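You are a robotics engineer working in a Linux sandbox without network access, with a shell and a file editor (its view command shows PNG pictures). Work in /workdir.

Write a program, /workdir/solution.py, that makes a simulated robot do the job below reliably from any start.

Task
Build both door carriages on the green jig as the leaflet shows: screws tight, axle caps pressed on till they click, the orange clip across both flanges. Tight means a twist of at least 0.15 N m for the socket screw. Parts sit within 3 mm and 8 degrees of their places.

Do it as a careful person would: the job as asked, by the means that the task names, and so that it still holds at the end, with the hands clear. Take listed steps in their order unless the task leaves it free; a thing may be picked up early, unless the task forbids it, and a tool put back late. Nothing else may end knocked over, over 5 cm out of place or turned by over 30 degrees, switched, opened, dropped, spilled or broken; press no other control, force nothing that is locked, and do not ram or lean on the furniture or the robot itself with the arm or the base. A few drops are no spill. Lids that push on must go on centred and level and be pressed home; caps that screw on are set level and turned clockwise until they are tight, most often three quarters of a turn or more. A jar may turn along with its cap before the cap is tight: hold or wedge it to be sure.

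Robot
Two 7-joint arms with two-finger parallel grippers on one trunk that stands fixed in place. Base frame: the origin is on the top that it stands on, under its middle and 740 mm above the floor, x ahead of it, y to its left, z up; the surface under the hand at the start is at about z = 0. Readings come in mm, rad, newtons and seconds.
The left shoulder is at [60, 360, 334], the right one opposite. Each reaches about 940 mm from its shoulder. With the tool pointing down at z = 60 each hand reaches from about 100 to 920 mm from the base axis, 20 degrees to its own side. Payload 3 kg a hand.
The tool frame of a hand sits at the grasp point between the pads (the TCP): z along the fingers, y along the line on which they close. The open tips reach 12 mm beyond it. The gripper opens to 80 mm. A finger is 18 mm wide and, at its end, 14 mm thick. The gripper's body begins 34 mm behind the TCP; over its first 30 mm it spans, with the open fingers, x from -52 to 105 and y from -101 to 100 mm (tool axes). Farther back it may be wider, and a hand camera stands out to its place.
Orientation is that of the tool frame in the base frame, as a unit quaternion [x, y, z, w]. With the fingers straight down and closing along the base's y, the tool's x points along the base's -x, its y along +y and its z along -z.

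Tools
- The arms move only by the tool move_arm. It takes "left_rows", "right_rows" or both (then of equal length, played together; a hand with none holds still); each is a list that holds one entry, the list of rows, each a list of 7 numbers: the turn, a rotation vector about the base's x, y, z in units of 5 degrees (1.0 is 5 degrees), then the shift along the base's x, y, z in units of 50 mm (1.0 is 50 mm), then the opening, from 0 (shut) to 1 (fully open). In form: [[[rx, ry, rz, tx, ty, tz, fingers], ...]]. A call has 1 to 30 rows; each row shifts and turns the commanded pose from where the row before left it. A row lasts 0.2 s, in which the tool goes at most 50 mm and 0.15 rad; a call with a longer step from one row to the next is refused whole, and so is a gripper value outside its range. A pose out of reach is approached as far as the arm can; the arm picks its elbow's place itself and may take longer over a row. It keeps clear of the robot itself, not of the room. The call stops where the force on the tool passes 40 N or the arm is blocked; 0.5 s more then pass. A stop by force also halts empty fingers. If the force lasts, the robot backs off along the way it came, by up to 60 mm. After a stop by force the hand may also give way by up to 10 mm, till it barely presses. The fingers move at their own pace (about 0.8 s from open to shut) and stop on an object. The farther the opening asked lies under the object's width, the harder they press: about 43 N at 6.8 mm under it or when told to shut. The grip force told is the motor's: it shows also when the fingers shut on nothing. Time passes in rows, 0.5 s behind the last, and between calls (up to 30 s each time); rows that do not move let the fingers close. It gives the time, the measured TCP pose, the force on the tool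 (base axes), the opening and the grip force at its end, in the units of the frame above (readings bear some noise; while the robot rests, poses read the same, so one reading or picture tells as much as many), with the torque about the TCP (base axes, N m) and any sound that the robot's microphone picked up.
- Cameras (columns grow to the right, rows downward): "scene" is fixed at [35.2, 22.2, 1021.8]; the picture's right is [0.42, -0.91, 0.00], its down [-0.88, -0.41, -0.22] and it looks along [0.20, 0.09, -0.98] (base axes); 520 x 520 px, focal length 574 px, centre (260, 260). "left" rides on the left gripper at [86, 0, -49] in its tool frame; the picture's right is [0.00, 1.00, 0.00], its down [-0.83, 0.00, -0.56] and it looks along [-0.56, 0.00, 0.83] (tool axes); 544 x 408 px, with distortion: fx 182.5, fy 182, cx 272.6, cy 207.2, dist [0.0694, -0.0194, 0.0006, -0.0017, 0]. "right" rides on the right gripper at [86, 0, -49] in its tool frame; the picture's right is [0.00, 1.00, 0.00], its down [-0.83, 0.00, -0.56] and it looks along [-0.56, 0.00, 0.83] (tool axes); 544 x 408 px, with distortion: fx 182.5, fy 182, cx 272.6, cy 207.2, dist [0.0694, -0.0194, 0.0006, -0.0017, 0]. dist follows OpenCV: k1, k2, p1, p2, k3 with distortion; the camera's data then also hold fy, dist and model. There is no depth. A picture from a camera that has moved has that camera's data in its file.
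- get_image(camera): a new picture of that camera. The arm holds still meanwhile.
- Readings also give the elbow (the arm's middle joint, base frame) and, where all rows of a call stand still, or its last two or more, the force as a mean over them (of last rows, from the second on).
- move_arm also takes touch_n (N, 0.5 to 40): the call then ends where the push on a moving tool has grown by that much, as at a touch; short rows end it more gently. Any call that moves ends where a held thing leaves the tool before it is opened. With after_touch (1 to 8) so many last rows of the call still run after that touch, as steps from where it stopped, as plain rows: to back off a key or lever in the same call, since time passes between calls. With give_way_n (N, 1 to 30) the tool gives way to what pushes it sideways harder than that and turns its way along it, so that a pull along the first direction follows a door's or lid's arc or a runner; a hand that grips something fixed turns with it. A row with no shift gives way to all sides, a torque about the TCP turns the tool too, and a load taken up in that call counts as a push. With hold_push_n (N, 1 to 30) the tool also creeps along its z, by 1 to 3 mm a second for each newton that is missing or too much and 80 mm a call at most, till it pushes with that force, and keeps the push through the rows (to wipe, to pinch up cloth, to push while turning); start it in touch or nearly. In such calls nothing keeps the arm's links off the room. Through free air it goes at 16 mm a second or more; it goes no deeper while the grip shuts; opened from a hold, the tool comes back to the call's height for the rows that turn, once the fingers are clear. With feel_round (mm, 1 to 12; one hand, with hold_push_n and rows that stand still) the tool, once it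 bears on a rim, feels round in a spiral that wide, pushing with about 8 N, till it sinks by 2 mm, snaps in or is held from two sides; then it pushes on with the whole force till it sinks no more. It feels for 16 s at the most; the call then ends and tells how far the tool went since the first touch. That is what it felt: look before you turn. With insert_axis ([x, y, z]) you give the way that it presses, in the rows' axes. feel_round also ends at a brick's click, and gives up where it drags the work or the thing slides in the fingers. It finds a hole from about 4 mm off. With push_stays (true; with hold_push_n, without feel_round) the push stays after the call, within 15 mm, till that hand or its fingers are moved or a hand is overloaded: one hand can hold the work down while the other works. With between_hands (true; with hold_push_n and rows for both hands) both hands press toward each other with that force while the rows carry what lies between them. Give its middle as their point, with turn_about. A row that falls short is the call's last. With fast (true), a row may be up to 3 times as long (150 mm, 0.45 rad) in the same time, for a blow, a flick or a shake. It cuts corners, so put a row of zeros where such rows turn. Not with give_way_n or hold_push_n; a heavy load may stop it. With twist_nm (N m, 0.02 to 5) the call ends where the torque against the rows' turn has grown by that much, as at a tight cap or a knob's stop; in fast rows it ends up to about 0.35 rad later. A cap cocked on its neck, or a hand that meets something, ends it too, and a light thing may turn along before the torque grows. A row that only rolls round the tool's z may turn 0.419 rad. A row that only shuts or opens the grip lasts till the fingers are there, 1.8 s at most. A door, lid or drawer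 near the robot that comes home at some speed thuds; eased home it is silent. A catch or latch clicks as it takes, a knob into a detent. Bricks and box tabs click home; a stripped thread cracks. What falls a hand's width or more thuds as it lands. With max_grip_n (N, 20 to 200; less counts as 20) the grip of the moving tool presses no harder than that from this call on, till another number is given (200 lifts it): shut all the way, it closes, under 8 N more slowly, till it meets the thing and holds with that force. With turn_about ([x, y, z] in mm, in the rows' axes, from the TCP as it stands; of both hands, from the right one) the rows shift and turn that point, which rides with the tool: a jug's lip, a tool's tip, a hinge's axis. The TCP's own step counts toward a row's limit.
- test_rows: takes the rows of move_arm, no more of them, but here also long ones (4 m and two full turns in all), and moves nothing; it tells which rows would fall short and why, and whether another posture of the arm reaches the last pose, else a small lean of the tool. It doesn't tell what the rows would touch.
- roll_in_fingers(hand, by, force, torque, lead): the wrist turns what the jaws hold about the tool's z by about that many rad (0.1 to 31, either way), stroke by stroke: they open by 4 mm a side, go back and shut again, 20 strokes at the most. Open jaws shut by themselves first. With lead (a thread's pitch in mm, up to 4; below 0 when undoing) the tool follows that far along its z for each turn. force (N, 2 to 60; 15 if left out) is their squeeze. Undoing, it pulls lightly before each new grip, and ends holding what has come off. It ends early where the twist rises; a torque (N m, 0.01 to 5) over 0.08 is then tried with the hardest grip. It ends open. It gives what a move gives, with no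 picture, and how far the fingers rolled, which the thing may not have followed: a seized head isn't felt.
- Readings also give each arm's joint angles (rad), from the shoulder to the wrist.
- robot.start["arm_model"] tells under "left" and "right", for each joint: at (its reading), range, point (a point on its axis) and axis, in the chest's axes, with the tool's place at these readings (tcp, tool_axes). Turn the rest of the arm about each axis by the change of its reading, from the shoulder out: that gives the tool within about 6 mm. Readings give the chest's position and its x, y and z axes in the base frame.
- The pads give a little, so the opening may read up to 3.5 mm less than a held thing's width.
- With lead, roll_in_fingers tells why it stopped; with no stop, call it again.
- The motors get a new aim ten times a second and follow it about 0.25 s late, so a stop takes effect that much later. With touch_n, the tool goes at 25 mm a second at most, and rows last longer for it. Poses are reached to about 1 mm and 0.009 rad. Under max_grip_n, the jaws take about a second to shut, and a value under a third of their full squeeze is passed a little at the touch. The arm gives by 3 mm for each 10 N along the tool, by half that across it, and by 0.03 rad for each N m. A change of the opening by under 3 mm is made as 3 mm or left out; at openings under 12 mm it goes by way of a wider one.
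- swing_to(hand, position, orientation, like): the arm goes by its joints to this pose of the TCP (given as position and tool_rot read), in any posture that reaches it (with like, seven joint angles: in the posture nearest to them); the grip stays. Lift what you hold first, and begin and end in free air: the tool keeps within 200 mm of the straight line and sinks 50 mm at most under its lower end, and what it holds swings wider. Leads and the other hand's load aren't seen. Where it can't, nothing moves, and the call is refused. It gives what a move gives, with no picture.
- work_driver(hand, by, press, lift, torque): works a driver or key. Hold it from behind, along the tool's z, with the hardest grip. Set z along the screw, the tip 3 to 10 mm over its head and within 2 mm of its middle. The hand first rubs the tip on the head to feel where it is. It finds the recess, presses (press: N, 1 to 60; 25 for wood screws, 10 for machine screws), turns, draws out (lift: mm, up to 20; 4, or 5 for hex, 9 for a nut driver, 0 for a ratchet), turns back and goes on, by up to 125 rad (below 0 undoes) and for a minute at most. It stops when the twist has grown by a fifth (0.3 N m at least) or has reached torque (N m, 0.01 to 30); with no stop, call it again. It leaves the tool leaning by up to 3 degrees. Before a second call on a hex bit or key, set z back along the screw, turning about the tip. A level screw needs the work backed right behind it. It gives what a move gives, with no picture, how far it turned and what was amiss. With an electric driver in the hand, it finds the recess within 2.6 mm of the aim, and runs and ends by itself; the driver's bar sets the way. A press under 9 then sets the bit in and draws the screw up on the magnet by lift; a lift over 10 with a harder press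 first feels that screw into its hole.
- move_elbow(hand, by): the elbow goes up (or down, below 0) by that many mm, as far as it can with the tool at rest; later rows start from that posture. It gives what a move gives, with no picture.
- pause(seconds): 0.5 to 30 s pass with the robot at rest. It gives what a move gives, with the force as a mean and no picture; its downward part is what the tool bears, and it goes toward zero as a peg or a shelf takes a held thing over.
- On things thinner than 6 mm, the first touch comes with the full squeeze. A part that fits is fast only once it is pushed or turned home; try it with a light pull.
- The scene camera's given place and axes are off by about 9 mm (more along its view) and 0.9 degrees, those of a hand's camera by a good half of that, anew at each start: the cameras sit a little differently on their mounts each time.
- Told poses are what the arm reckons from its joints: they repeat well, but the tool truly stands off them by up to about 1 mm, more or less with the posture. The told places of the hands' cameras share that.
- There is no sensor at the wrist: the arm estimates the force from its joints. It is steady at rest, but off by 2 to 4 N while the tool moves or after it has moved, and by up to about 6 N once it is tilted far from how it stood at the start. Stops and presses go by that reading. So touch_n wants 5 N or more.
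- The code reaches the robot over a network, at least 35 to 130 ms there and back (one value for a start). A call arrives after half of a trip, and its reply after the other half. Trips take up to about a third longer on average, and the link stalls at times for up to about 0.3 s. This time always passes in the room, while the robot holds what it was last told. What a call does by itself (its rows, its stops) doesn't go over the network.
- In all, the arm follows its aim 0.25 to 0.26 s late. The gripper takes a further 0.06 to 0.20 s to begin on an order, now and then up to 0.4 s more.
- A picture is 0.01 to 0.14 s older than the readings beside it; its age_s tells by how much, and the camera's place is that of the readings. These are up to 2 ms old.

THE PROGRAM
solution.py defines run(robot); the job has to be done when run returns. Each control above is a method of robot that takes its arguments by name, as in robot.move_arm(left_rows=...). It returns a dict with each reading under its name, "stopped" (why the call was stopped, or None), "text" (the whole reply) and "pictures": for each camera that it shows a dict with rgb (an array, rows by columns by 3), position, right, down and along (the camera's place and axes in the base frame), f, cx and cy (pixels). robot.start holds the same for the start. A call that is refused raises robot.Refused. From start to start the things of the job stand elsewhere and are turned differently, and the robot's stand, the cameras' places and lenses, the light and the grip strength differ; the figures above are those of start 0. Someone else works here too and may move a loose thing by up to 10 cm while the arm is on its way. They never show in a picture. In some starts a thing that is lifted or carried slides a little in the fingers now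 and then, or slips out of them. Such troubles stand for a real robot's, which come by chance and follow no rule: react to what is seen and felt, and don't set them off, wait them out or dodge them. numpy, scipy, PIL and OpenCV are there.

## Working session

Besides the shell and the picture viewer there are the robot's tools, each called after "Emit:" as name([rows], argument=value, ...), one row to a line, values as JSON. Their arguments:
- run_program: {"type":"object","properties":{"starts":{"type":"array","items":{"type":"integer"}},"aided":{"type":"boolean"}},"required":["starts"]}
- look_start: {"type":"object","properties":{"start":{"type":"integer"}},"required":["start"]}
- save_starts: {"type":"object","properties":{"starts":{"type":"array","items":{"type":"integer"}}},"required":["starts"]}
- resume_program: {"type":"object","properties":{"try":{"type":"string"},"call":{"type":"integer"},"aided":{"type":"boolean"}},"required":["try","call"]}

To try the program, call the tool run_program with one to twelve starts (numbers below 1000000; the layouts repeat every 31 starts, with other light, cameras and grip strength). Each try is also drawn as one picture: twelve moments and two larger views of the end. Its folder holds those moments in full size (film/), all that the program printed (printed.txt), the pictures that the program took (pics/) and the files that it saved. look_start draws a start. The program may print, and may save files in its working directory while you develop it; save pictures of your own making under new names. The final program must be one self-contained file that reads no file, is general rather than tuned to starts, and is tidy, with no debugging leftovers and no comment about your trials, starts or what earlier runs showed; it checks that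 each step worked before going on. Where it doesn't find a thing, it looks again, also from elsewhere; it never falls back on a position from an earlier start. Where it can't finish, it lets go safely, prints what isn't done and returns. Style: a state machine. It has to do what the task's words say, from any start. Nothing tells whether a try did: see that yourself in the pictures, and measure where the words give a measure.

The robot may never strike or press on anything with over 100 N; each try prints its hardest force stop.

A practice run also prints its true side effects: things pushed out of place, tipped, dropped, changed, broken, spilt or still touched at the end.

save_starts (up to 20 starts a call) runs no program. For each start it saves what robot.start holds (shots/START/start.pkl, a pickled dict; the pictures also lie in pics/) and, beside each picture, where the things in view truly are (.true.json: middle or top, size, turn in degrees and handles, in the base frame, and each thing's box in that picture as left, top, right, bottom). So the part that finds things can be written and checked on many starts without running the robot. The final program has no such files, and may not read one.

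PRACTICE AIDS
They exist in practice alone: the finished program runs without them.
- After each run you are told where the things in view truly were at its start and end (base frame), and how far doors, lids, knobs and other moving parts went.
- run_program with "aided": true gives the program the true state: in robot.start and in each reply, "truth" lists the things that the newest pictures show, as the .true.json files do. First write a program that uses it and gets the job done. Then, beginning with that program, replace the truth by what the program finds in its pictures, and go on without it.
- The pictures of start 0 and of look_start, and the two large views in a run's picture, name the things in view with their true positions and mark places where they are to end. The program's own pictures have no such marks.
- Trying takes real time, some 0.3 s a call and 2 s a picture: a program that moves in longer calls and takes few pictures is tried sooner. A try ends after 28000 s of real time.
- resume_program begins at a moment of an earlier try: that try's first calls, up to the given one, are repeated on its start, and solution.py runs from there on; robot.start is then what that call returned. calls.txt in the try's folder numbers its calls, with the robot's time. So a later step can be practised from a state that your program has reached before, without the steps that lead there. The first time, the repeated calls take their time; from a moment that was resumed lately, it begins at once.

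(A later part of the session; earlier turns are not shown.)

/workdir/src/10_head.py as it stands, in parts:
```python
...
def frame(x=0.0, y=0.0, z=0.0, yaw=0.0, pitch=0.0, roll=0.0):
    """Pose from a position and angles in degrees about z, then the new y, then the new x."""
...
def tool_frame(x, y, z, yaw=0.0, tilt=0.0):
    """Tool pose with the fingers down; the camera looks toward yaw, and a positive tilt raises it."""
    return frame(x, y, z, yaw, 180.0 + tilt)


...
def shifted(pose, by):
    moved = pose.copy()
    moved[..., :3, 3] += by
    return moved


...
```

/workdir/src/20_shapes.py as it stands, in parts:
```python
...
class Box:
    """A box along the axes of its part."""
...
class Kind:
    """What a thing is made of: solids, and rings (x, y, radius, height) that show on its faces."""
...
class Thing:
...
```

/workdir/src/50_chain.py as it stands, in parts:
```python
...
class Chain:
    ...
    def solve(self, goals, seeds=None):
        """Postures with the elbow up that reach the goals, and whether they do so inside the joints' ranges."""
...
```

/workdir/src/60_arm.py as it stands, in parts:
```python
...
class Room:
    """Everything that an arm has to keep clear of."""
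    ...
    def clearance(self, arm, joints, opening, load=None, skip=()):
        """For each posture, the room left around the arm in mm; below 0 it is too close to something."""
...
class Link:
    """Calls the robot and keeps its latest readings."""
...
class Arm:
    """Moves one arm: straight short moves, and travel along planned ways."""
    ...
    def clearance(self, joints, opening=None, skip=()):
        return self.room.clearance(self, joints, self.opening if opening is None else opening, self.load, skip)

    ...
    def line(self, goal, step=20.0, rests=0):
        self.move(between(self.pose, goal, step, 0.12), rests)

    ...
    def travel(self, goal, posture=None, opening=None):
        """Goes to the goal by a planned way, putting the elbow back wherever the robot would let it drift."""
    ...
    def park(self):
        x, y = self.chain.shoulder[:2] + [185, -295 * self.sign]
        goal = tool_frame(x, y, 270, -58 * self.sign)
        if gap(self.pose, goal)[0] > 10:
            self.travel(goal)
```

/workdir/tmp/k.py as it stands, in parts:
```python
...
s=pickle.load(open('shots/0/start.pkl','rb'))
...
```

```bash
cd /workdir; cat dev/survey0.py dev/cam0.py dev/cal0.py dev/fit0.py dev/smont.py
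```

```text
import pickle,time
UNSEEN=[Thing(Kind('unseen',[Box((-100,-800,0),(800,800,108))]),frame()),Thing(Kind('unseen',[Box((0,-600,-300),(400,700,310))]),frame(470,0,0,pitch=27))]
VIEWS=[(330,-590,200,150,10),(410,-400,200,0,15),(400,-250,150,-40,5),(370,-290,190,180,15),(280,-140,200,180,10),(300,-160,150,90,0),(400,-110,210,0,15),(340,20,170,110,20)]
def run(robot):
    link=Link(robot); room=Room(); arms=[Arm(link,room,s) for s in ('right','left')]
    room.things=list(UNSEEN); log=[]
    for a in arms:
        p=a.pose
        if p[0,3]>430: a.line(shifted(p,[430-p[0,3],0,max(0,310-p[2,3])]),40)
    n=[0]; sw=Arm.swing
    def swing(s,*k): n[0]+=1; sw(s,*k)
    Arm.swing=swing
    arms[1].park()
    for a in arms:
        for x,y,z,yaw,tilt in VIEWS:
            t=time.process_time()
            try: a.travel(tool_frame(x,y*a.sign,z,yaw*a.sign,tilt))
            except Trouble as e: print('trouble',a.side,x,y,e); continue
            o=robot.get_image(camera=a.side); log.append((a.side,o,link.readings))
            print(a.side,x,y,link.readings['clock'],n[0],round(time.process_time()-t,2),end='; ')
        a.park()
    pickle.dump((robot.start,log),open('survey.pkl','wb'))
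import numpy as np, cv2, pickle
from scipy.spatial.transform import Rotation as Rot
from scipy.optimize import least_squares
class View:
    def __init__(s,pic,corr=None):
        s.rgb=pic['rgb']; s.p0=np.array(pic['position'],float)
        M=np.array([pic['right'],pic['down'],pic['along']],float).T
        u,_,vt=np.linalg.svd(M); s.R0=u@vt
        s.K=np.array([[pic['f'],0,pic['cx']],[0,pic.get('fy',pic['f']),pic['cy']],[0,0,1.]])
        s.dist=np.array(pic.get('dist',np.zeros(5)),float)
        s.set(np.zeros(6) if corr is None else corr)
    def set(s,c):
        s.R=s.R0@Rot.from_rotvec(c[3:6]*1e-2).as_matrix(); s.p=s.p0+s.R0@c[:3]
    def proj(s,P):
        Q=(np.asarray(P,float)-s.p)@s.R
        z=np.maximum(Q[...,2],1e-3); x=Q[...,0]/z; y=Q[...,1]/z
        r2=x*x+y*y; bad=r2>4.2; r2=np.minimum(r2,4.2); k1,k2,p1,p2,k3=s.dist
        g=1+r2*(k1+r2*(k2+r2*k3))
        u=x*g+2*p1*x*y+p2*(r2+2*x*x); v=y*g+p1*(r2+2*y*y)+2*p2*x*y
        return np.stack([u*s.K[0,0]+s.K[0,2],v*s.K[1,1]+s.K[1,2]],-1)
    def norm(s,uv):
        n=cv2.undistortPointsIter(np.asarray(uv,np.float64).reshape(-1,1,2),s.K,s.dist,None,None,(3,40,1e-6)).reshape(-1,2)
        return np.c_[n,np.ones(len(n))]
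    def hit(s,uv,z=0.0):
        d=s.norm(uv)@s.R.T
        return s.p+d*((z-s.p[2])/d[:,2])[:,None]
    def ortho(s,x0,x1,y0,y1,res,z=0.0,img=None,interp=cv2.INTER_CUBIC):
        xs=np.arange(x0,x1,res); ys=np.arange(y0,y1,res)
        X,Y=np.meshgrid(xs,ys,indexing='ij')
        uv=s.proj(np.stack([X,Y,np.full_like(X,z,dtype=float)],-1)).astype(np.float32)
        return cv2.remap(s.rgb if img is None else img,uv[...,0],uv[...,1],interp)
import sys; sys.path.insert(0,'/workdir/dev')
from cam0 import *
L=pickle.load(open('runs/004_start0/log.pkl','rb'))
V=[View(l[2]['pictures'][l[1]]) for l in L if l[1]=='right']
st=np.array([v.rgb for v in V]).astype(np.float32)
sd=st.mean(3).std(0)
mask=np.ones((408,544),np.uint8)*255
mask[380:]=0
cv2.fillPoly(mask,[np.array([[160,268],[205,268],[205,320],[175,345],[150,408],[55,408]]),np.array([[338,268],[385,268],[490,408],[395,408],[370,345],[338,320]])],0)
cv2.imwrite('tmp/a.png',np.hstack([st.mean(0)[...,::-1]*(0.5+0.5*(mask[...,None]>0)),V[0].rgb[...,::-1]]))
X0,X1,Y0,Y1=60,500,-300,450
def hp(v):
    g=np.log(v.rgb.astype(np.float32).mean(2)+5)
    o=v.ortho(X0,X1,Y0,Y1,1.0,0,g)
    m=v.ortho(X0,X1,Y0,Y1,1.0,0,mask,cv2.INTER_NEAREST)>0
    c=v.ortho(X0,X1,Y0,Y1,1.0,0).astype(np.float32)+1
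    c=cv2.GaussianBlur(c,(0,0),3)
    ch=c/c.sum(2,keepdims=True); med=np.median(ch[m],0)
    m&=np.abs(ch-med).sum(2)<0.06
    X,Y=np.meshgrid(np.arange(X0,X1),np.arange(Y0,Y1),indexing='ij')
    Q=(np.stack([X,Y,0*X],-1)-v.p)@v.R
    m&=(Q[...,2]**1.5/np.sqrt(v.p[2]))/182<2.2
    m=cv2.erode(m.astype(np.uint8),np.ones((21,21)))
    return cv2.GaussianBlur(o,(0,0),1.2)-cv2.GaussianBlur(o,(0,0),5),m
def matches(rad):
    H=[hp(v) for v in V]; out=[]
    for i in range(len(V)):
        pts=cv2.goodFeaturesToTrack(H[i][0],60,0.03,12,mask=H[i][1],blockSize=7)
        if pts is None: continue
        for c,r in pts[:,0].astype(int):
            T=H[i][0][r-10:r+11,c-10:c+11]
            if T.shape!=(21,21): continue
            for j in range(i+1,len(V)):
                if not H[j][1][r,c]: continue
                k=10+rad
                S=H[j][0][max(r-k,0):r+k+1,max(c-k,0):c+k+1]
                if S.shape!=(2*k+1,2*k+1): continue
                n=cv2.matchTemplate(S,T,cv2.TM_CCOEFF_NORMED)
                a,b=np.unravel_index(n.argmax(),n.shape)
                if n[a,b]<0.85 or not(0<a<2*rad and 0<b<2*rad): continue
                da=0.5*(n[a-1,b]-n[a+1,b])/(n[a-1,b]-2*n[a,b]+n[a+1,b]); db=0.5*(n[a,b-1]-n[a,b+1])/(n[a,b-1]-2*n[a,b]+n[a,b+1])
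                A=[X0+r,Y0+c,0]; B=[X0+r+a+da-rad,Y0+c+b+db-rad,0]
                out.append((i,j,*V[i].proj(A),*V[j].proj(B)))
    return np.array(out)
def solve(M,free_z=True,per=False,c0=None,intr=False):
    I=M[:,0].astype(int);J=M[:,1].astype(int)
    na=V[0].norm(M[:,2:4]); nb=V[0].norm(M[:,4:6])
    R0=np.array([v.R0 for v in V]);P0=np.array([v.p0 for v in V])
    K0=V[0].K.copy()
    def f(c):
        a,b=na,nb
        if intr:
            V[0].K=K0.copy();V[0].K[0,0]*=1+c[7]/100;V[0].K[1,1]*=1+c[7]/100;V[0].K[0,2]+=c[8];V[0].K[1,2]+=c[9]
            a=V[0].norm(M[:,2:4]); b=V[0].norm(M[:,4:6]);V[0].K=K0
        R=R0@Rot.from_rotvec(c[3:6]*1e-2).as_matrix(); P=P0+R0@c[:3]
        ex=[]
        if per:
            e=c[10:].reshape(-1,6); R=Rot.from_rotvec(e[:,3:]*1e-2).as_matrix()@R; P=P+e[:,:3]; ex=(e/[.6,.6,.6,.15,.15,.15]).ravel()*0.3
        z=c[6] if free_z else 0
        d=np.einsum('nij,nj->ni',R[I],a); A=P[I]+d*((z-P[I,2])/d[:,2])[:,None]
        d=np.einsum('nij,nj->ni',R[J],b); B=P[J]+d*((z-P[J,2])/d[:,2])[:,None]
        return np.r_[(A-B)[:,:2].ravel(),ex]
    x=np.zeros(10+(6*len(V) if per else 0))
    if c0 is not None: x[:10]=c0[:10]
    r=least_squares(f,x,loss='soft_l1',f_scale=0.4)
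    e=np.linalg.norm(r.fun[:2*len(M)].reshape(-1,2),axis=1)
    print(len(M),np.round(r.x[:10],2),'med',np.median(e).round(3),np.percentile(e,90).round(3))
    return r.x
M=matches(18); c=solve(M)
for v in V: v.set(c)
M=matches(5); c=solve(M); solve(M,False); solve(M,True,False,c,True); ci=solve(M,True,True,c,True); cp=solve(M,True,True,c)
print(np.round(cp[10:].reshape(-1,6),2))
pickle.dump((c,cp,ci),open('tmp/cal0.pkl','wb'))
import sys; sys.path.insert(0,'/workdir/dev')
from cam0 import *
def T(p=(0,0,0),yaw=0.0,R=None):
    M=np.eye(4); M[:3,:3]=Rot.from_euler('z',yaw,degrees=True).as_matrix() if R is None else R; M[:3,3]=p; return M
def ap(M,P): return np.asarray(P,float)@M[:3,:3].T+M[:3,3]
class Box:
    def __init__(s,lo,hi): s.lo=np.array(lo,float); s.hi=np.array(hi,float)
    def edges(s,c,step,N=None):
        P=[];D=[]
        for a in range(3):
            b,d=(a+1)%3,(a+2)%3
            for i in (0,1):
                for j in (0,1):
                    vb=(s.lo,s.hi)[i][b]; vd=(s.lo,s.hi)[j][d]
                    n=N or 12
                    p=np.zeros((n,3)); p[:,a]=s.lo[a]+(np.arange(n)+.5)/n*(s.hi[a]-s.lo[a]); p[:,b]=vb;p[:,d]=vd
                    P.append(p);D.append(np.tile(np.eye(3)[a],(n,1)))
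        return np.vstack(P),np.vstack(D)
    def cuts(s,P,c):
        d=c-P; d=np.where(np.abs(d)<1e-9,1e-9,d)
        t0=(s.lo+.05-P)/d;t1=(s.hi-.05-P)/d
        a=np.minimum(t0,t1).max(1);b=np.maximum(t0,t1).min(1)
        return (a<b)&(b>0)&(a<1)
class Cyl:
    def __init__(s,x,y,r,z0,z1,solid=True): s.c=np.array([x,y]);s.r=r;s.z=(z0,z1);s.solid=solid
    def edges(s,c,step):
        a=np.arange(20)/20*2*np.pi; P=[];D=[]
        for z in (s.z if s.solid else s.z[1:]):
            P.append(np.c_[s.c[0]+s.r*np.cos(a),s.c[1]+s.r*np.sin(a),np.full(20,z)]);D.append(np.c_[-np.sin(a),np.cos(a),0*a])
        if s.solid:
            v=c[:2]-s.c; d=np.linalg.norm(v); b=np.arctan2(v[1],v[0]); h=np.arccos(min(s.r/d,1))
            for t in (b+h,b-h):
                z=s.z[0]+(np.arange(6)+.5)/6*(s.z[1]-s.z[0])
                P.append(np.c_[np.full(6,s.c[0]+s.r*np.cos(t)),np.full(6,s.c[1]+s.r*np.sin(t)),z]);D.append(np.tile([0,0,1.],(6,1)))
        return np.vstack(P),np.vstack(D)
    def cuts(s,P,c):
        if not s.solid: return np.zeros(len(P),bool)
        d=c-P; o=P[:,:2]-s.c; A=(d[:,:2]**2).sum(1)+1e-12;B=(o*d[:,:2]).sum(1);C=(o*o).sum(1)-(s.r-.05)**2
        q=B*B-A*C; r=np.sqrt(np.maximum(q,0)); dz=np.where(np.abs(d[:,2])<1e-9,1e-9,d[:,2])
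        t0=(s.z[0]+.05-P[:,2])/dz;t1=(s.z[1]-.05-P[:,2])/dz
        a=np.maximum((-B-r)/A,np.minimum(t0,t1));b=np.minimum((-B+r)/A,np.maximum(t0,t1))
        return (q>0)&(a<b)&(b>0)&(a<1)
mask=np.ones((408,544),np.uint8); mask[380:]=0
cv2.fillPoly(mask,[np.array([[160,268],[205,268],[205,320],[175,345],[150,408],[55,408]]),np.array([[338,268],[385,268],[490,408],[395,408],[370,345],[338,320]])],0)
def samples(model,M,v):
    c=ap(np.linalg.inv(M),v.p); E=[s.edges(c,2) for s in model]
    P=np.vstack([e[0] for e in E]);D=np.vstack([e[1] for e in E]); vis=np.ones(len(P),bool)
    for s in model: vis&=~s.cuts(P,c)
    return ap(M,P),D@M[:3,:3].T,vis
def search(v,P,D,vis,rad):
    u=v.proj(P);t=v.proj(P+0.1*D)-u;t/=np.linalg.norm(t,axis=1,keepdims=True)+1e-9;n=np.c_[-t[:,1],t[:,0]]
    vis=vis&(u[:,0]>4)&(u[:,0]<540)&(u[:,1]>4)&(u[:,1]<404)
    vis[vis]=mask[u[vis,1].astype(int),u[vis,0].astype(int)]>0
    o=np.arange(-rad-.5,rad+.51,.25); q=(u[:,None]+o[None,:,None]*n[:,None]).astype(np.float32)
    I=cv2.remap(v.rgb.astype(np.float32),q[...,0],q[...,1],cv2.INTER_CUBIC)
    g=np.linalg.norm(I[:,4:]-I[:,:-4],axis=2); o=o[2:-2]
    k=(g*np.exp(-.5*(o/rad)**2)).argmax(1); 
    for _ in range(4):
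        i=np.arange(len(k)); up=np.minimum(k+1,len(o)-1);dn=np.maximum(k-1,0)
        k=np.where(g[i,up]>g[i,k],up,np.where(g[i,dn]>g[i,k],dn,k))
    vis&=(k>0)&(k<len(o)-1)&(g[i,k]>10)
    return u+o[k][:,None]*n,n,vis
def fitdims(make,x0,views,fixed=(),rads=(4,3,2,1.5,1.5),shift=0.4):
    names=list(x0); x=np.array([x0[k] for k in names]+[0]*(3*len(views)),float); x00=x.copy()
    w=np.array([30 if k in fixed else 0.05 for k in names]+[0.3/shift]*(3*len(views)))
    for rad in rads:
        def S(x):
            m,M=make(**dict(zip(names,x))); out=[]
            for i,v in enumerate(views):
                M2=M.copy();M2[:3,3]+=x[len(names)+3*i:len(names)+3*i+3]; out.append(samples(m,M2,v))
            return out
        obs=[search(v,*s,rad) for v,s in zip(views,S(x))]
        def f(x): return np.concatenate([((v.proj(s[0])-q)*n).sum(1)[ok] for v,s,(q,n,ok) in zip(views,S(x),obs)]+[(x-x00)*w])
        r=least_squares(f,x,loss='cauchy',f_scale=0.4,max_nfev=8,diff_step=None,x_scale=1.0); x=r.x
    print({k:round(float(a),2) for k,a in zip(names,x)},np.median(np.abs(r.fun)).round(2))
    return S(x)
def show(views,SS,half,fn,cols=4,out=400):
    ims=[]
    for v,(P,D,vis) in zip(views,SS):
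        c=(P.min(0)+P.max(0))/2;u=v.proj(c); s=out/(2*half*182/np.linalg.norm(v.p-c))
        M=np.array([[-s,0,out/2+s*u[0]],[0,-s,out/2+s*u[1]]])
        im=cv2.warpAffine(v.rgb,M,(out,out),flags=cv2.INTER_CUBIC)[...,::-1].copy()
        for q in np.clip(v.proj(P[vis])@M[:,:2].T+M[:,2],-9,9999): cv2.circle(im,(int(q[0]),int(q[1])),1,(0,255,0),-1)
        ims.append(im)
    while len(ims)%cols: ims.append(0*ims[0])
    im=np.vstack([np.hstack(ims[i:i+cols]) for i in range(0,len(ims),cols)])
    if fn: cv2.imwrite(fn,im)
    return im
if __name__=='__main__':
    from meas0 import V
    def br(x,y,yaw,L,W,t,H,ft,ax,ay,ar,ah,cr,ch,hx,hy,hr,sy,sr,py,pr,ph,rx,rw,ry0,ry1,rh):
        return [Box((-L/2,-W/2+ft,0),(L/2,W/2,t)),Box((-L/2,-W/2,0),(L/2,-W/2+ft,H))]+[Cyl(s*ax,ay,ar,ch,ah) for s in(-1,1)]+[Cyl(s*ax,ay,cr,t,ch) for s in(-1,1)]+[Cyl(s*hx,hy,hr,0,t,False) for s in(-1,1)]+[Cyl(0,sy,sr,0,t,False),Cyl(0,py,pr,t,ph)]+[Box((s*rx-rw,ry0,t),(s*rx+rw,ry1,rh)) for s in(-1,1)],T((x,y,0),yaw)
    vs=[V[k] for k in (13,14,15,16,17,9,10,12)]
    a=show(vs,fitdims(br,dict(x=403.7,y=148.7,yaw=7,L=112,W=67,t=3,H=26,ft=3,ax=37,ay=14.5,ar=4,ah=22,cr=6.5,ch=4,hx=40,hy=-15.3,hr=3.3,sy=-7.3,sr=4,py=14.5,pr=2.2,ph=10,rx=12.5,rw=1,ry0=-19,ry1=-7,rh=7),vs),70,None)
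    def bl(x,y,yaw,W,L,h,lw,ll,H,sy,sr,py,pr):
        return [Box((-W/2,-L/2,0),(W/2,L/2-ll,h)),Box((-lw/2,L/2-ll,0),(lw/2,L/2,H)),Cyl(0,sy,sr,0,h,False),Cyl(0,py,pr,0,h,False)],T((x,y,0),yaw)
    vs=[V[k] for k in (18,19,20,17)]
    b=show(vs,fitdims(bl,dict(x=440,y=8,yaw=-119,W=21,L=51,h=12,lw=22,ll=8,H=22,sy=-13,sr=4.5,py=9,pr=3),vs),35,None)
    cv2.imwrite('tmp/a.png',np.vstack([a,b]))
    from meas0 import lo
    cv2.imwrite('tmp/b.png',np.vstack([lo(V[k],(275,80),-90,20,360,130,0.3) for k in (0,10)]))
import pickle,cv2,numpy as np,sys,glob
d=sorted(glob.glob('runs/*'))[-1] if len(sys.argv)<2 else sys.argv[1]
st,L=pickle.load(open(d+'/survey.pkl','rb'))
ims=[]
for i,(h,o,r) in enumerate(L):
    a=cv2.resize(o['pictures'][h]['rgb'][::-1,::-1,::-1],(480,360),interpolation=cv2.INTER_AREA).copy(); cv2.putText(a,f'{i} {h}',(5,15),0,0.5,(0,255,255),1); ims.append(a)
while len(ims)%4: ims.append(0*ims[0])
cv2.imwrite('tmp/a.png',np.vstack([np.hstack(ims[i:i+4]) for i in range(0,len(ims),4)]))
```

View /workdir/tmp/a.png

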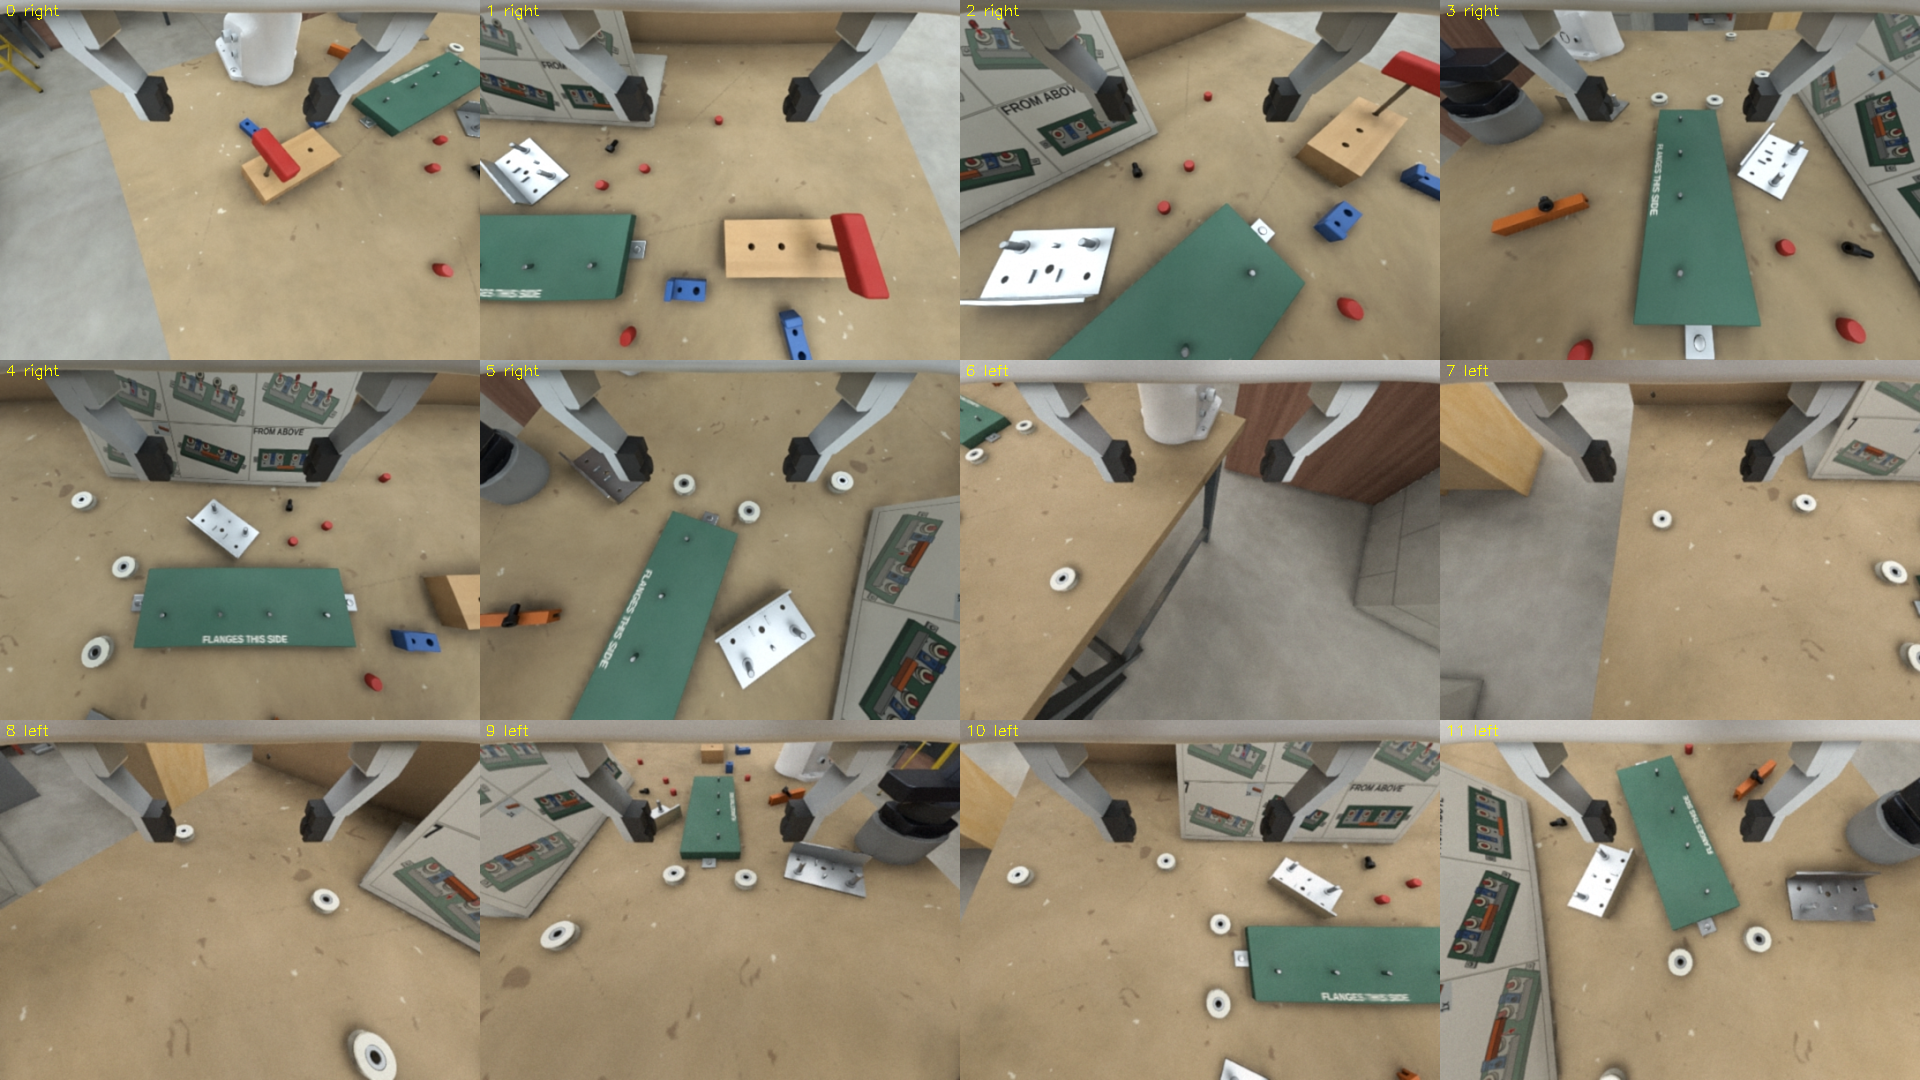

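View /workdir/start0/pics/000_scene.png

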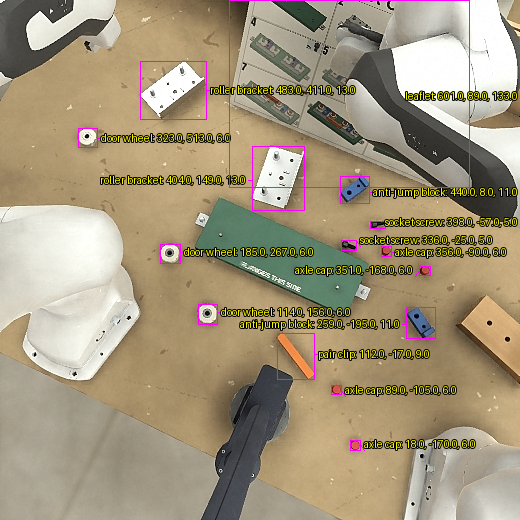

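```bash
cd /workdir; cat dev/base1.py; ls shots; ls shots/1 shots/1/pics; cat shots/1/pics/*scene*.true.json | head -c 2500
```

```text
import numpy as np, pickle, time, os, sys
from scipy.spatial.transform import Rotation as Rot
LOG=[]
def down(yaw=0.0, pitch=0.0):
    return Rot.from_euler('z',yaw,degrees=True)*Rot.from_euler('y',pitch,degrees=True)*Rot.from_quat([0,1,0,0])
class A:
    def __init__(s,robot,h,op=None):
        s.r=robot; s.h=h; s.last=robot.start
        if h+'_position' not in s.last: s.last=robot.pause(seconds=0.5)
        s.op=s.last[h+'_opening'] if op is None else op; s.sync()
    def pose(s):
        return np.array(s.last[s.h+'_position'],float), Rot.from_quat(s.last[s.h+'_tool_rot'])
    def sync(s): s.p,s.R=s.pose()
    def rep(s,tag):
        l=s.last;h=s.h; p,R=s.pose()
        extra=[x for x in l['text'].split('\n') if not x.startswith(('left_','right_','chest','clock','right joints','left joints'))]; extra=[e[:90] for e in extra if not e.startswith(('stops so far','hardest press'))]
        print(f"{l['clock']:6.1f} {tag}: aim",np.round(s.p,1),'at',l[h+'_position'],'dR',np.round(np.degrees((R*s.R.inv()).as_rotvec()),2),'F',l[h+'_wrist_force'],'T',l[h+'_wrist_torque'],'op',l[h+'_opening'],l[h+'_finger_force'],extra)
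    def go(s,p=None,rot=None,op=None,step=45,hold=0,rstep=0.14,tag='go',press=False,**kw):
        if p is None: p=s.p
        if rot is None: rot=s.R
        if op is not None: s.op=op
        d=np.array(p,float)-s.p; rv=(rot*s.R.inv()).as_rotvec()
        n=max(1,int(np.ceil(max(np.linalg.norm(d)/step,np.linalg.norm(rv)/rstep))))
        o=min(1,max(0,s.op/80))
        rows=[list(np.degrees(rv)/5/n)+list(d/50/n)+[o]]*n+[[0]*6+[o]]*hold
        s.p=np.array(p,float); s.R=rot
        for k in range(0,len(rows),30):
            s.last=s.r.move_arm(**{s.h+'_rows':[rows[k:k+30]]},**kw)
            s.rep(tag)
            if s.last['stopped']: s.sync(); break
        if np.linalg.norm(s.pose()[0]-s.p)>3 and not press: print('   SHORT',s.last[s.h+'_joint angles']); s.sync()
        if 'hold_push_n' in kw or 'give_way_n' in kw: s.sync()
        return s.last
    def test(s,p,rot):
        d=np.array(p,float)-s.p; rv=(rot*s.R.inv()).as_rotvec()
        t=time.time(); o=s.r.test_rows(**{s.h+'_rows':[[list(np.degrees(rv)/5)+list(d/50)+[1]]]}); print('TEST',p,round(time.time()-t,2),o); return o
    def rel(s,d,**kw): return s.go(s.p+np.array(d),**kw)
    def pic(s,tag='',c=None):
        c=c or s.h
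        o=s.r.get_image(camera=c)
        LOG.append((tag,c,o,s.last)); pickle.dump(LOG,open('log.pkl','wb'))
        return o
def truth(o,name):
    for t in o['truth']:
        if t['name']==name: print('   ',name,t['centre'],t['yaw'],t['tilt'])
sys.path.insert(0,'/workdir/dev')
from kin0 import Kin
def ik(a,p,R,j7=None):
    st=pickle.load(open('/workdir/shots/0/start.pkl','rb')); k=Kin(st['arm_model'][a.h],np.array(st['chest position'])); sg=1 if a.h=='right' else -1
    az=np.arctan2(p[1]-k.pt[0][1],p[0]-60); x=R.as_matrix()[:,1]; yaw=np.arctan2(-x[0],x[1]); j=sg*(az-yaw); j=(j+0.785+np.pi)%(2*np.pi)-np.pi-0.785
    q=np.array([sg*az,.4,0,2.2,0,.7,j])
    for _ in range(200):
        M,P,Ax=k.fk(q); J=np.vstack([np.cross(Ax,M[:3,3]-P).T/1000,Ax.T]); e=np.r_[(p-M[:3,3])/1000,Rot.from_matrix(R.as_matrix()@M[:3,:3].T).as_rotvec()]
        Ji=J.T@np.linalg.inv(J@J.T+1e-4*np.eye(6)); q=np.clip(q+0.3*(Ji@e+(np.eye(7)-Ji@J)@(-q*[0,0,1,0,.3,0,0])),k.rng[:,0],k.rng[:,1])
    return q
def swing(a,p,R):
    q=ik(a,np.array(p,float),R); t=time.time()
    a.last=a.r.swing_to(hand=a.h,position=[float(x) for x in p],orientation=R.as_quat().tolist(),like=q.tolist()); a.p=np.array(p,float);a.R=R; a.rep('swing %.1fs'%(time.time()-t)); print('    q',q.round(2),a.last[a.h+'_joint angles'])

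J=np.array([265.0,79.25])
def onjig(b,x,y): return J+[1+y,-(b+x)]
def get(o,name,near):
    L=[t for t in o['truth'] if t['name']==name]
    t=min(L,key=lambda t:np.linalg.norm(np.array(t['centre'][:2])-near)); print('    TRUE',name,t['centre'],t['yaw'],t['tilt'],t['foot_top_z']); return t
def u(a): return np.array([np.cos(np.radians(a)),np.sin(np.radians(a))])
def say(a,tag,t):
    l=a.last; print(tag,l['clock'],np.round(a.pose()[0]-np.r_[t,0],1),'F',l[a.h+'_wrist_force'],l[a.h+'_opening'],[x[:90] for x in l['text'].split('\n') if not x.startswith(('left_','right_','chest','clock','stops so','right joints','left joints'))])
def pick(a,name,g,yaw,z,op,off=lambda t:0,dy=None):
    for k in range(3):
        t=get(a.pic('pre'),name,g); g2=np.array(t['centre'][:2])+off(t)
        if k and np.linalg.norm(g2-g)<1.5: break
        g=g2; a.go([*g,60],down(yaw if dy is None else t['yaw']+dy),op=op,hold=3)
    a.go([*g,z],step=20,hold=1); a.go(op=0); say(a,'grip',g); a.go([*g,80],step=20)
    assert a.last[a.h+'_opening']>2
0
1
10
11
2
3
4
5
6
7
8
9
shots/1:
pics
start.pkl

shots/1/pics:
000_left.json
000_left.png
000_left.true.json
000_right.json
000_right.png
000_right.true.json
000_scene.json
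000_scene.png
000_scene.true.json
{"time_s": 0.0, "things": [{"name": "roller bracket", "centre": [132.0, 63.0, 13.0], "size": [112.0, 67.0, 26.0], "yaw": -21.0, "tilt": 0, "foot_top_z": [0.0, 26.0], "box": [205, 283, 243, 338]}, {"name": "anti-jump block", "centre": [220.0, -495.0, 11.0], "size": [22.0, 51.0, 22.0], "yaw": -79.0, "tilt": 0, "foot_top_z": [0.0, 22.0], "box": [445, 205, 466, 230]}, {"name": "door wheel", "centre": [258.0, 81.0, 6.0], "size": [34.0, 34.0, 12.0], "yaw": -119.0, "tilt": 0, "foot_top_z": [0.0, 12.0], "box": [196, 249, 212, 265]}, {"name": "door wheel", "centre": [372.0, 73.0, 6.0], "size": [34.0, 34.0, 12.0], "yaw": -142.0, "tilt": 0, "foot_top_z": [0.0, 12.0], "box": [190, 201, 206, 216]}, {"name": "roller bracket", "centre": [444.0, -85.0, 13.0], "size": [112.0, 67.0, 26.0], "yaw": -129.0, "tilt": 0, "foot_top_z": [0.0, 26.0], "box": [230, 144, 286, 189]}, {"name": "anti-jump block", "centre": [270.0, -358.0, 11.0], "size": [22.0, 51.0, 22.0], "yaw": -4.0, "tilt": 0, "foot_top_z": [0.0, 22.0], "box": [379, 203, 404, 217]}, {"name": "door wheel", "centre": [494.0, 172.0, 6.0], "size": [34.0, 34.0, 12.0], "yaw": 83.0, "tilt": 0, "foot_top_z": [0.0, 12.0], "box": [138, 161, 154, 176]}, {"name": "door wheel", "centre": [463.0, 430.0, 6.0], "size": [34.0, 34.0, 12.0], "yaw": 15.0, "tilt": 0, "foot_top_z": [0.0, 12.0], "box": [32, 197, 46, 213]}, {"name": "pair clip", "centre": [140.0, -171.0, 9.0], "size": [90.0, 14.0, 18.0], "yaw": 23.0, "tilt": 0, "foot_top_z": [0.0, 18.0], "box": [312, 265, 342, 301]}, {"name": "socket screw", "centre": [145.0, -163.0, 22.0], "size": [13.0, 13.0, 26.0], "yaw": 146.0, "tilt": 65, "foot_top_z": [10.0, 34.0], "box": [319, 274, 328, 286]}, {"name": "axle cap", "centre": [447.0, -272.0, 6.0], "size": [16.0, 16.0,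 12.0], "yaw": 112.0, "tilt": 0, "foot_top_z": [0.0, 12.0], "box": [332, 144, 339, 152]}, {"name": "axle cap", "centre": [221.0, -289.0, 6.0], "size": [16.0, 16.0, 12.0], "yaw": -40.0, "tilt": 0, "foot_top_z": [0.0, 12.0], "box": [363, 233, 371, 241]}, {"name": "socket screw", "centre": [491.0, -210.0, 6.0], "size": [13.0, 13.0, 26.0], "yaw": -14.0, "tilt": 79, "foot_top_z": [-3.0, 14.0], "box": [303, 131, 308, 142]}, {"name": "axle cap", "centre": [416.0, -208.0, 6.0], "size": [16.0, 16.0, 12.0], "yaw": 98.0, "tilt": 0, "foot_top_z": [0.0, 12.0], "box": [309, 162, 316, 170]}, {"name": "axle cap", "centre": [550.0, -401.0, 6.0], "size": [16.0, 16.0, 12.0], "yaw": 174.0, "tilt": 0, "foot_top_z": [0.0, 12.0], "box": [373, 94, 
```

```bash
cd /workdir; cat > dev/lay.py <<'EOF'
import json,glob,numpy as np,cv2,pickle
def layout(k):
    seen={}
    for f in glob.glob(f'/workdir/shots/{k}/pics/*.true.json'):
        for t in json.load(open(f))['things']:
            seen[(t['name'],tuple(t['centre']))]=t
    return list(seen.values())
if __name__=='__main__':
    ims=[]
    col={'roller bracket':(150,150,150),'anti-jump block':(255,80,0),'door wheel':(255,255,255),'axle cap':(0,0,255),'socket screw':(0,0,0),'pair clip':(0,140,255)}
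    S=0.42
    def px(x,y): return (int((760-y)*S),int((780-x)*S))
    for k in range(12):
        im=np.full((int(900*S),int(1520*S),3),(130,170,190),np.uint8)
        for y in(-360,360): cv2.circle(im,px(60,y),int(74*S),(230,230,230),-1); cv2.circle(im,px(60,y),int(260*S),(90,90,90),1)
        cv2.circle(im,px(0,0),int(50*S),(60,60,60),-1)
        L=layout(k)
        for t in L:
            c=t['centre'];s=t['size'];a=np.radians(t['yaw']);R=np.array([[np.cos(a),-np.sin(a)],[np.sin(a),np.cos(a)]])
            P=np.array([[1,1],[1,-1],[-1,-1],[-1,1]])*np.array(s[:2])/2@R.T+c[:2]
            cv2.fillPoly(im,[np.array([px(*p) for p in P])],col.get(t['name'],(0,200,200)))
        cv2.putText(im,f'{k} n={len(L)}',(5,15),0,0.5,(0,0,0),1); ims.append(cv2.copyMakeBorder(im,1,1,1,1,0))
        print(k,[(t['name'],t['centre'],t['yaw']) for t in L if t['name'] not in col], [(t['centre'],t['tilt']) for t in L if t['name'] in col and (t['foot_top_z'][0]>1 or (t['tilt']>1 and t['tilt']!=79))])
    cv2.imwrite('/workdir/tmp/a.png',np.vstack([np.hstack(ims[i:i+3]) for i in range(0,12,3)]))
EOF
python3 dev/lay.py
```

```text
0 [('leaflet', [601.0, 89.0, 133.0], -90.0)] []
1 [('leaflet', [638.0, -69.0, 133.0], -93.0)] [([145.0, -163.0, 22.0], 65)]
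2 [('leaflet', [614.0, 49.0, 133.0], -92.0), ('hex key', [416.0, -379.0, 54.0], -72.0), ('leaflet', [931.0, 80.0, 133.0], 90.0), ('screw holder', [401.0, -332.0, 16.0], -72.0)] []
3 [('leaflet', [600.0, -51.0, 133.0], -91.0), ('hex key', [333.0, -472.0, 54.0], -94.0)] []
4 [('hex key', [535.0, -277.0, 54.0], -59.0)] []
5 [('leaflet', [623.0, 29.0, 133.0], -93.0)] []
6 [('leaflet', [641.0, 115.0, 133.0], -92.0)] []
7 [('leaflet', [647.0, 161.0, 133.0], -91.0), ('hex key', [424.0, -248.0, 54.0], -81.0)] []
8 [('leaflet', [652.0, 94.0, 133.0], -91.0)] [([296.0, 95.0, 24.0], 79)]
9 [('leaflet', [639.0, 86.0, 133.0], -93.0)] []
10 [('leaflet', [596.0, 105.0, 133.0], -90.0)] []
11 [('hex key', [483.0, -488.0, 54.0], -74.0)] []
```

View /workdir/tmp/a.png

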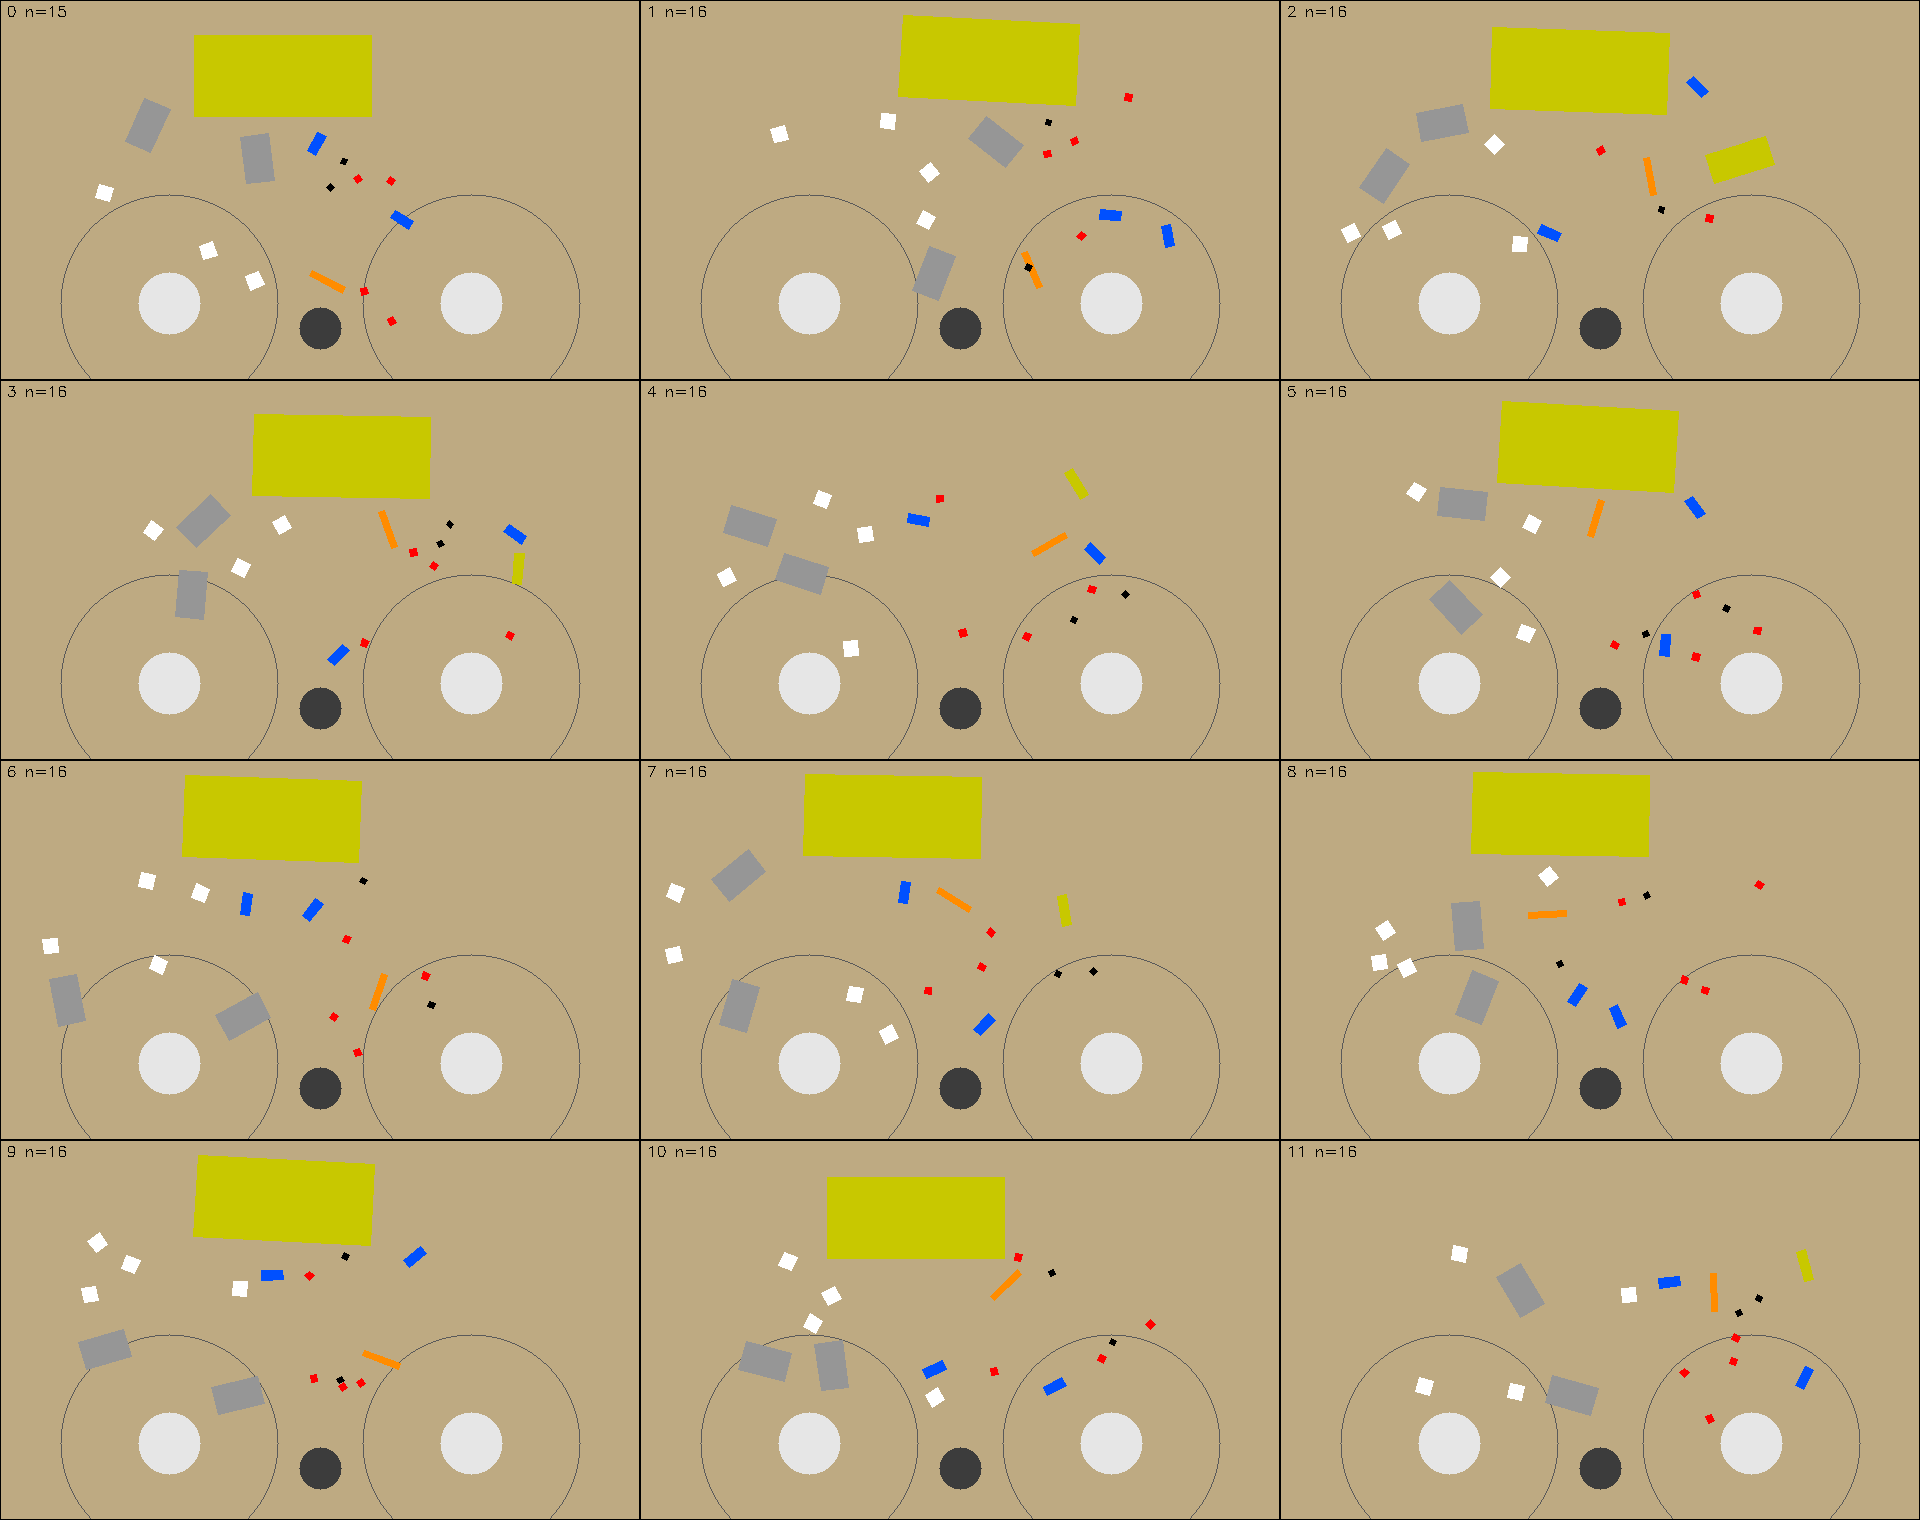

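```bash
cd /workdir; cat > dev/survey0.py <<'EOF'
import pickle,time
UNSEEN=[Thing(Kind('unseen',[Box((-100,-800,0),(800,800,108))]),frame()),Thing(Kind('unseen',[Box((0,-600,-300),(400,700,310))]),frame(470,0,0,pitch=27))]
VIEWS=[(270,-560,190,-45,25),(380,-590,200,-20,15),(420,-380,200,0,15),(330,-290,190,15,25),(400,-200,140,-50,5),(400,-80,200,0,15),(360,-60,135,170,0),(330,-110,130,85,0),(160,-100,190,65,25),(290,50,180,110,20)]
def run(robot):
    link=Link(robot); room=Room(); arms=[Arm(link,room,s) for s in ('right','left')]
    room.things=list(UNSEEN); log=[]
    for a in arms:
        p=a.pose
        if p[0,3]>430: a.line(shifted(p,[430-p[0,3],0,max(0,310-p[2,3])]),40)
    n=[0]; sw=Arm.swing
    def swing(s,*k): n[0]+=1; sw(s,*k)
    Arm.swing=swing
    arms[1].park()
    for a in arms:
        for x,y,z,yaw,tilt in VIEWS:
            try: a.travel(tool_frame(x,y*a.sign,z,yaw*a.sign,tilt))
            except Trouble as e: print('trouble',a.side,x,y,e); continue
            o=robot.get_image(camera=a.side); log.append((a.side,o,link.readings))
        a.park()
    print(link.readings['clock'],n[0])
    pickle.dump((robot.start,log),open('survey.pkl','wb'))
EOF
cat src/10_head.py src/20_shapes.py src/50_chain.py src/60_arm.py dev/survey0.py > solution.py
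cat > tmp/t.py <<'EOF'
import sys; sys.path.insert(0,'/workdir')
from solution import *
class R: start=pickle.load(open('shots/1/start.pkl','rb'))
link=Link(R); room=Room(); arms=[Arm(link,room,s) for s in ('right','left')]; room.things=list(UNSEEN)
for a in arms:
    room.arms=[a]
    G=np.array([tool_frame(x,y*a.sign,z,yaw*a.sign,t) for x,y,z,yaw,t in VIEWS]); q,f=a.chain.solve(G); print(f,a.clearance(q,80).round(0)); print(q.round(2))
EOF
python3 tmp/t.py
python3 - <<'EOF'
import cv2,numpy as np
ims=[cv2.resize(cv2.imread(f'/workdir/shots/{k}/pics/000_scene.png'),(400,400),interpolation=cv2.INTER_AREA) for k in range(12)]
cv2.imwrite('/workdir/tmp/a.png',np.vstack([np.hstack(ims[i:i+4]) for i in range(0,12,4)]))
EOF
```

```text
[ True  True  True  True  True  True  True  True  True  True] [30. 30. 30. 30. 18. 30. 13.  8. 30. 30.]
[[-0.77 -0.28  0.    2.74  0.01  1.12  0.01]
 [-0.6  -0.11 -0.    2.54 -0.08  0.97 -0.2 ]
 [-0.05 -0.21 -0.    2.64 -0.02  0.97 -0.04]
 [ 0.25 -0.32 -0.    2.77 -0.    1.12 -0.  ]
 [ 0.43 -0.1   0.    2.79  0.18  0.49  1.14]
 [ 0.64 -0.01  0.    2.42  0.19  0.95  0.51]
 [ 0.79  0.02 -0.    2.65  0.    0.47 -2.18]
 [ 0.75 -0.1  -0.    2.83  0.    0.41 -0.74]
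 [ 1.19 -0.32  0.    2.78  0.03  1.12  0.04]
 [ 1.14  0.13 -0.    2.3  -0.29  0.98 -0.59]]
[ True  True  True  True  True  True  True  True  True  True] [30. 30. 30. 30. 18. 30. 13.  8. 30. 30.]
[[-0.77 -0.28  0.    2.74  0.01  1.12  0.01]
 [-0.6  -0.11 -0.    2.54 -0.08  0.97 -0.2 ]
 [-0.05 -0.21 -0.    2.64 -0.02  0.97 -0.04]
 [ 0.26 -0.32 -0.    2.77 -0.    1.12 -0.  ]
 [ 0.43 -0.1   0.    2.79  0.18  0.49  1.14]
 [ 0.64 -0.01  0.    2.42  0.19  0.95  0.51]
 [ 0.79  0.02  0.    2.65  0.    0.47 -2.18]
 [ 0.75 -0.1   0.    2.83  0.    0.41 -0.74]
 [ 1.19 -0.32  0.    2.77  0.03  1.12  0.04]
 [ 1.14  0.13 -0.    2.3  -0.29  0.98 -0.59]]
```

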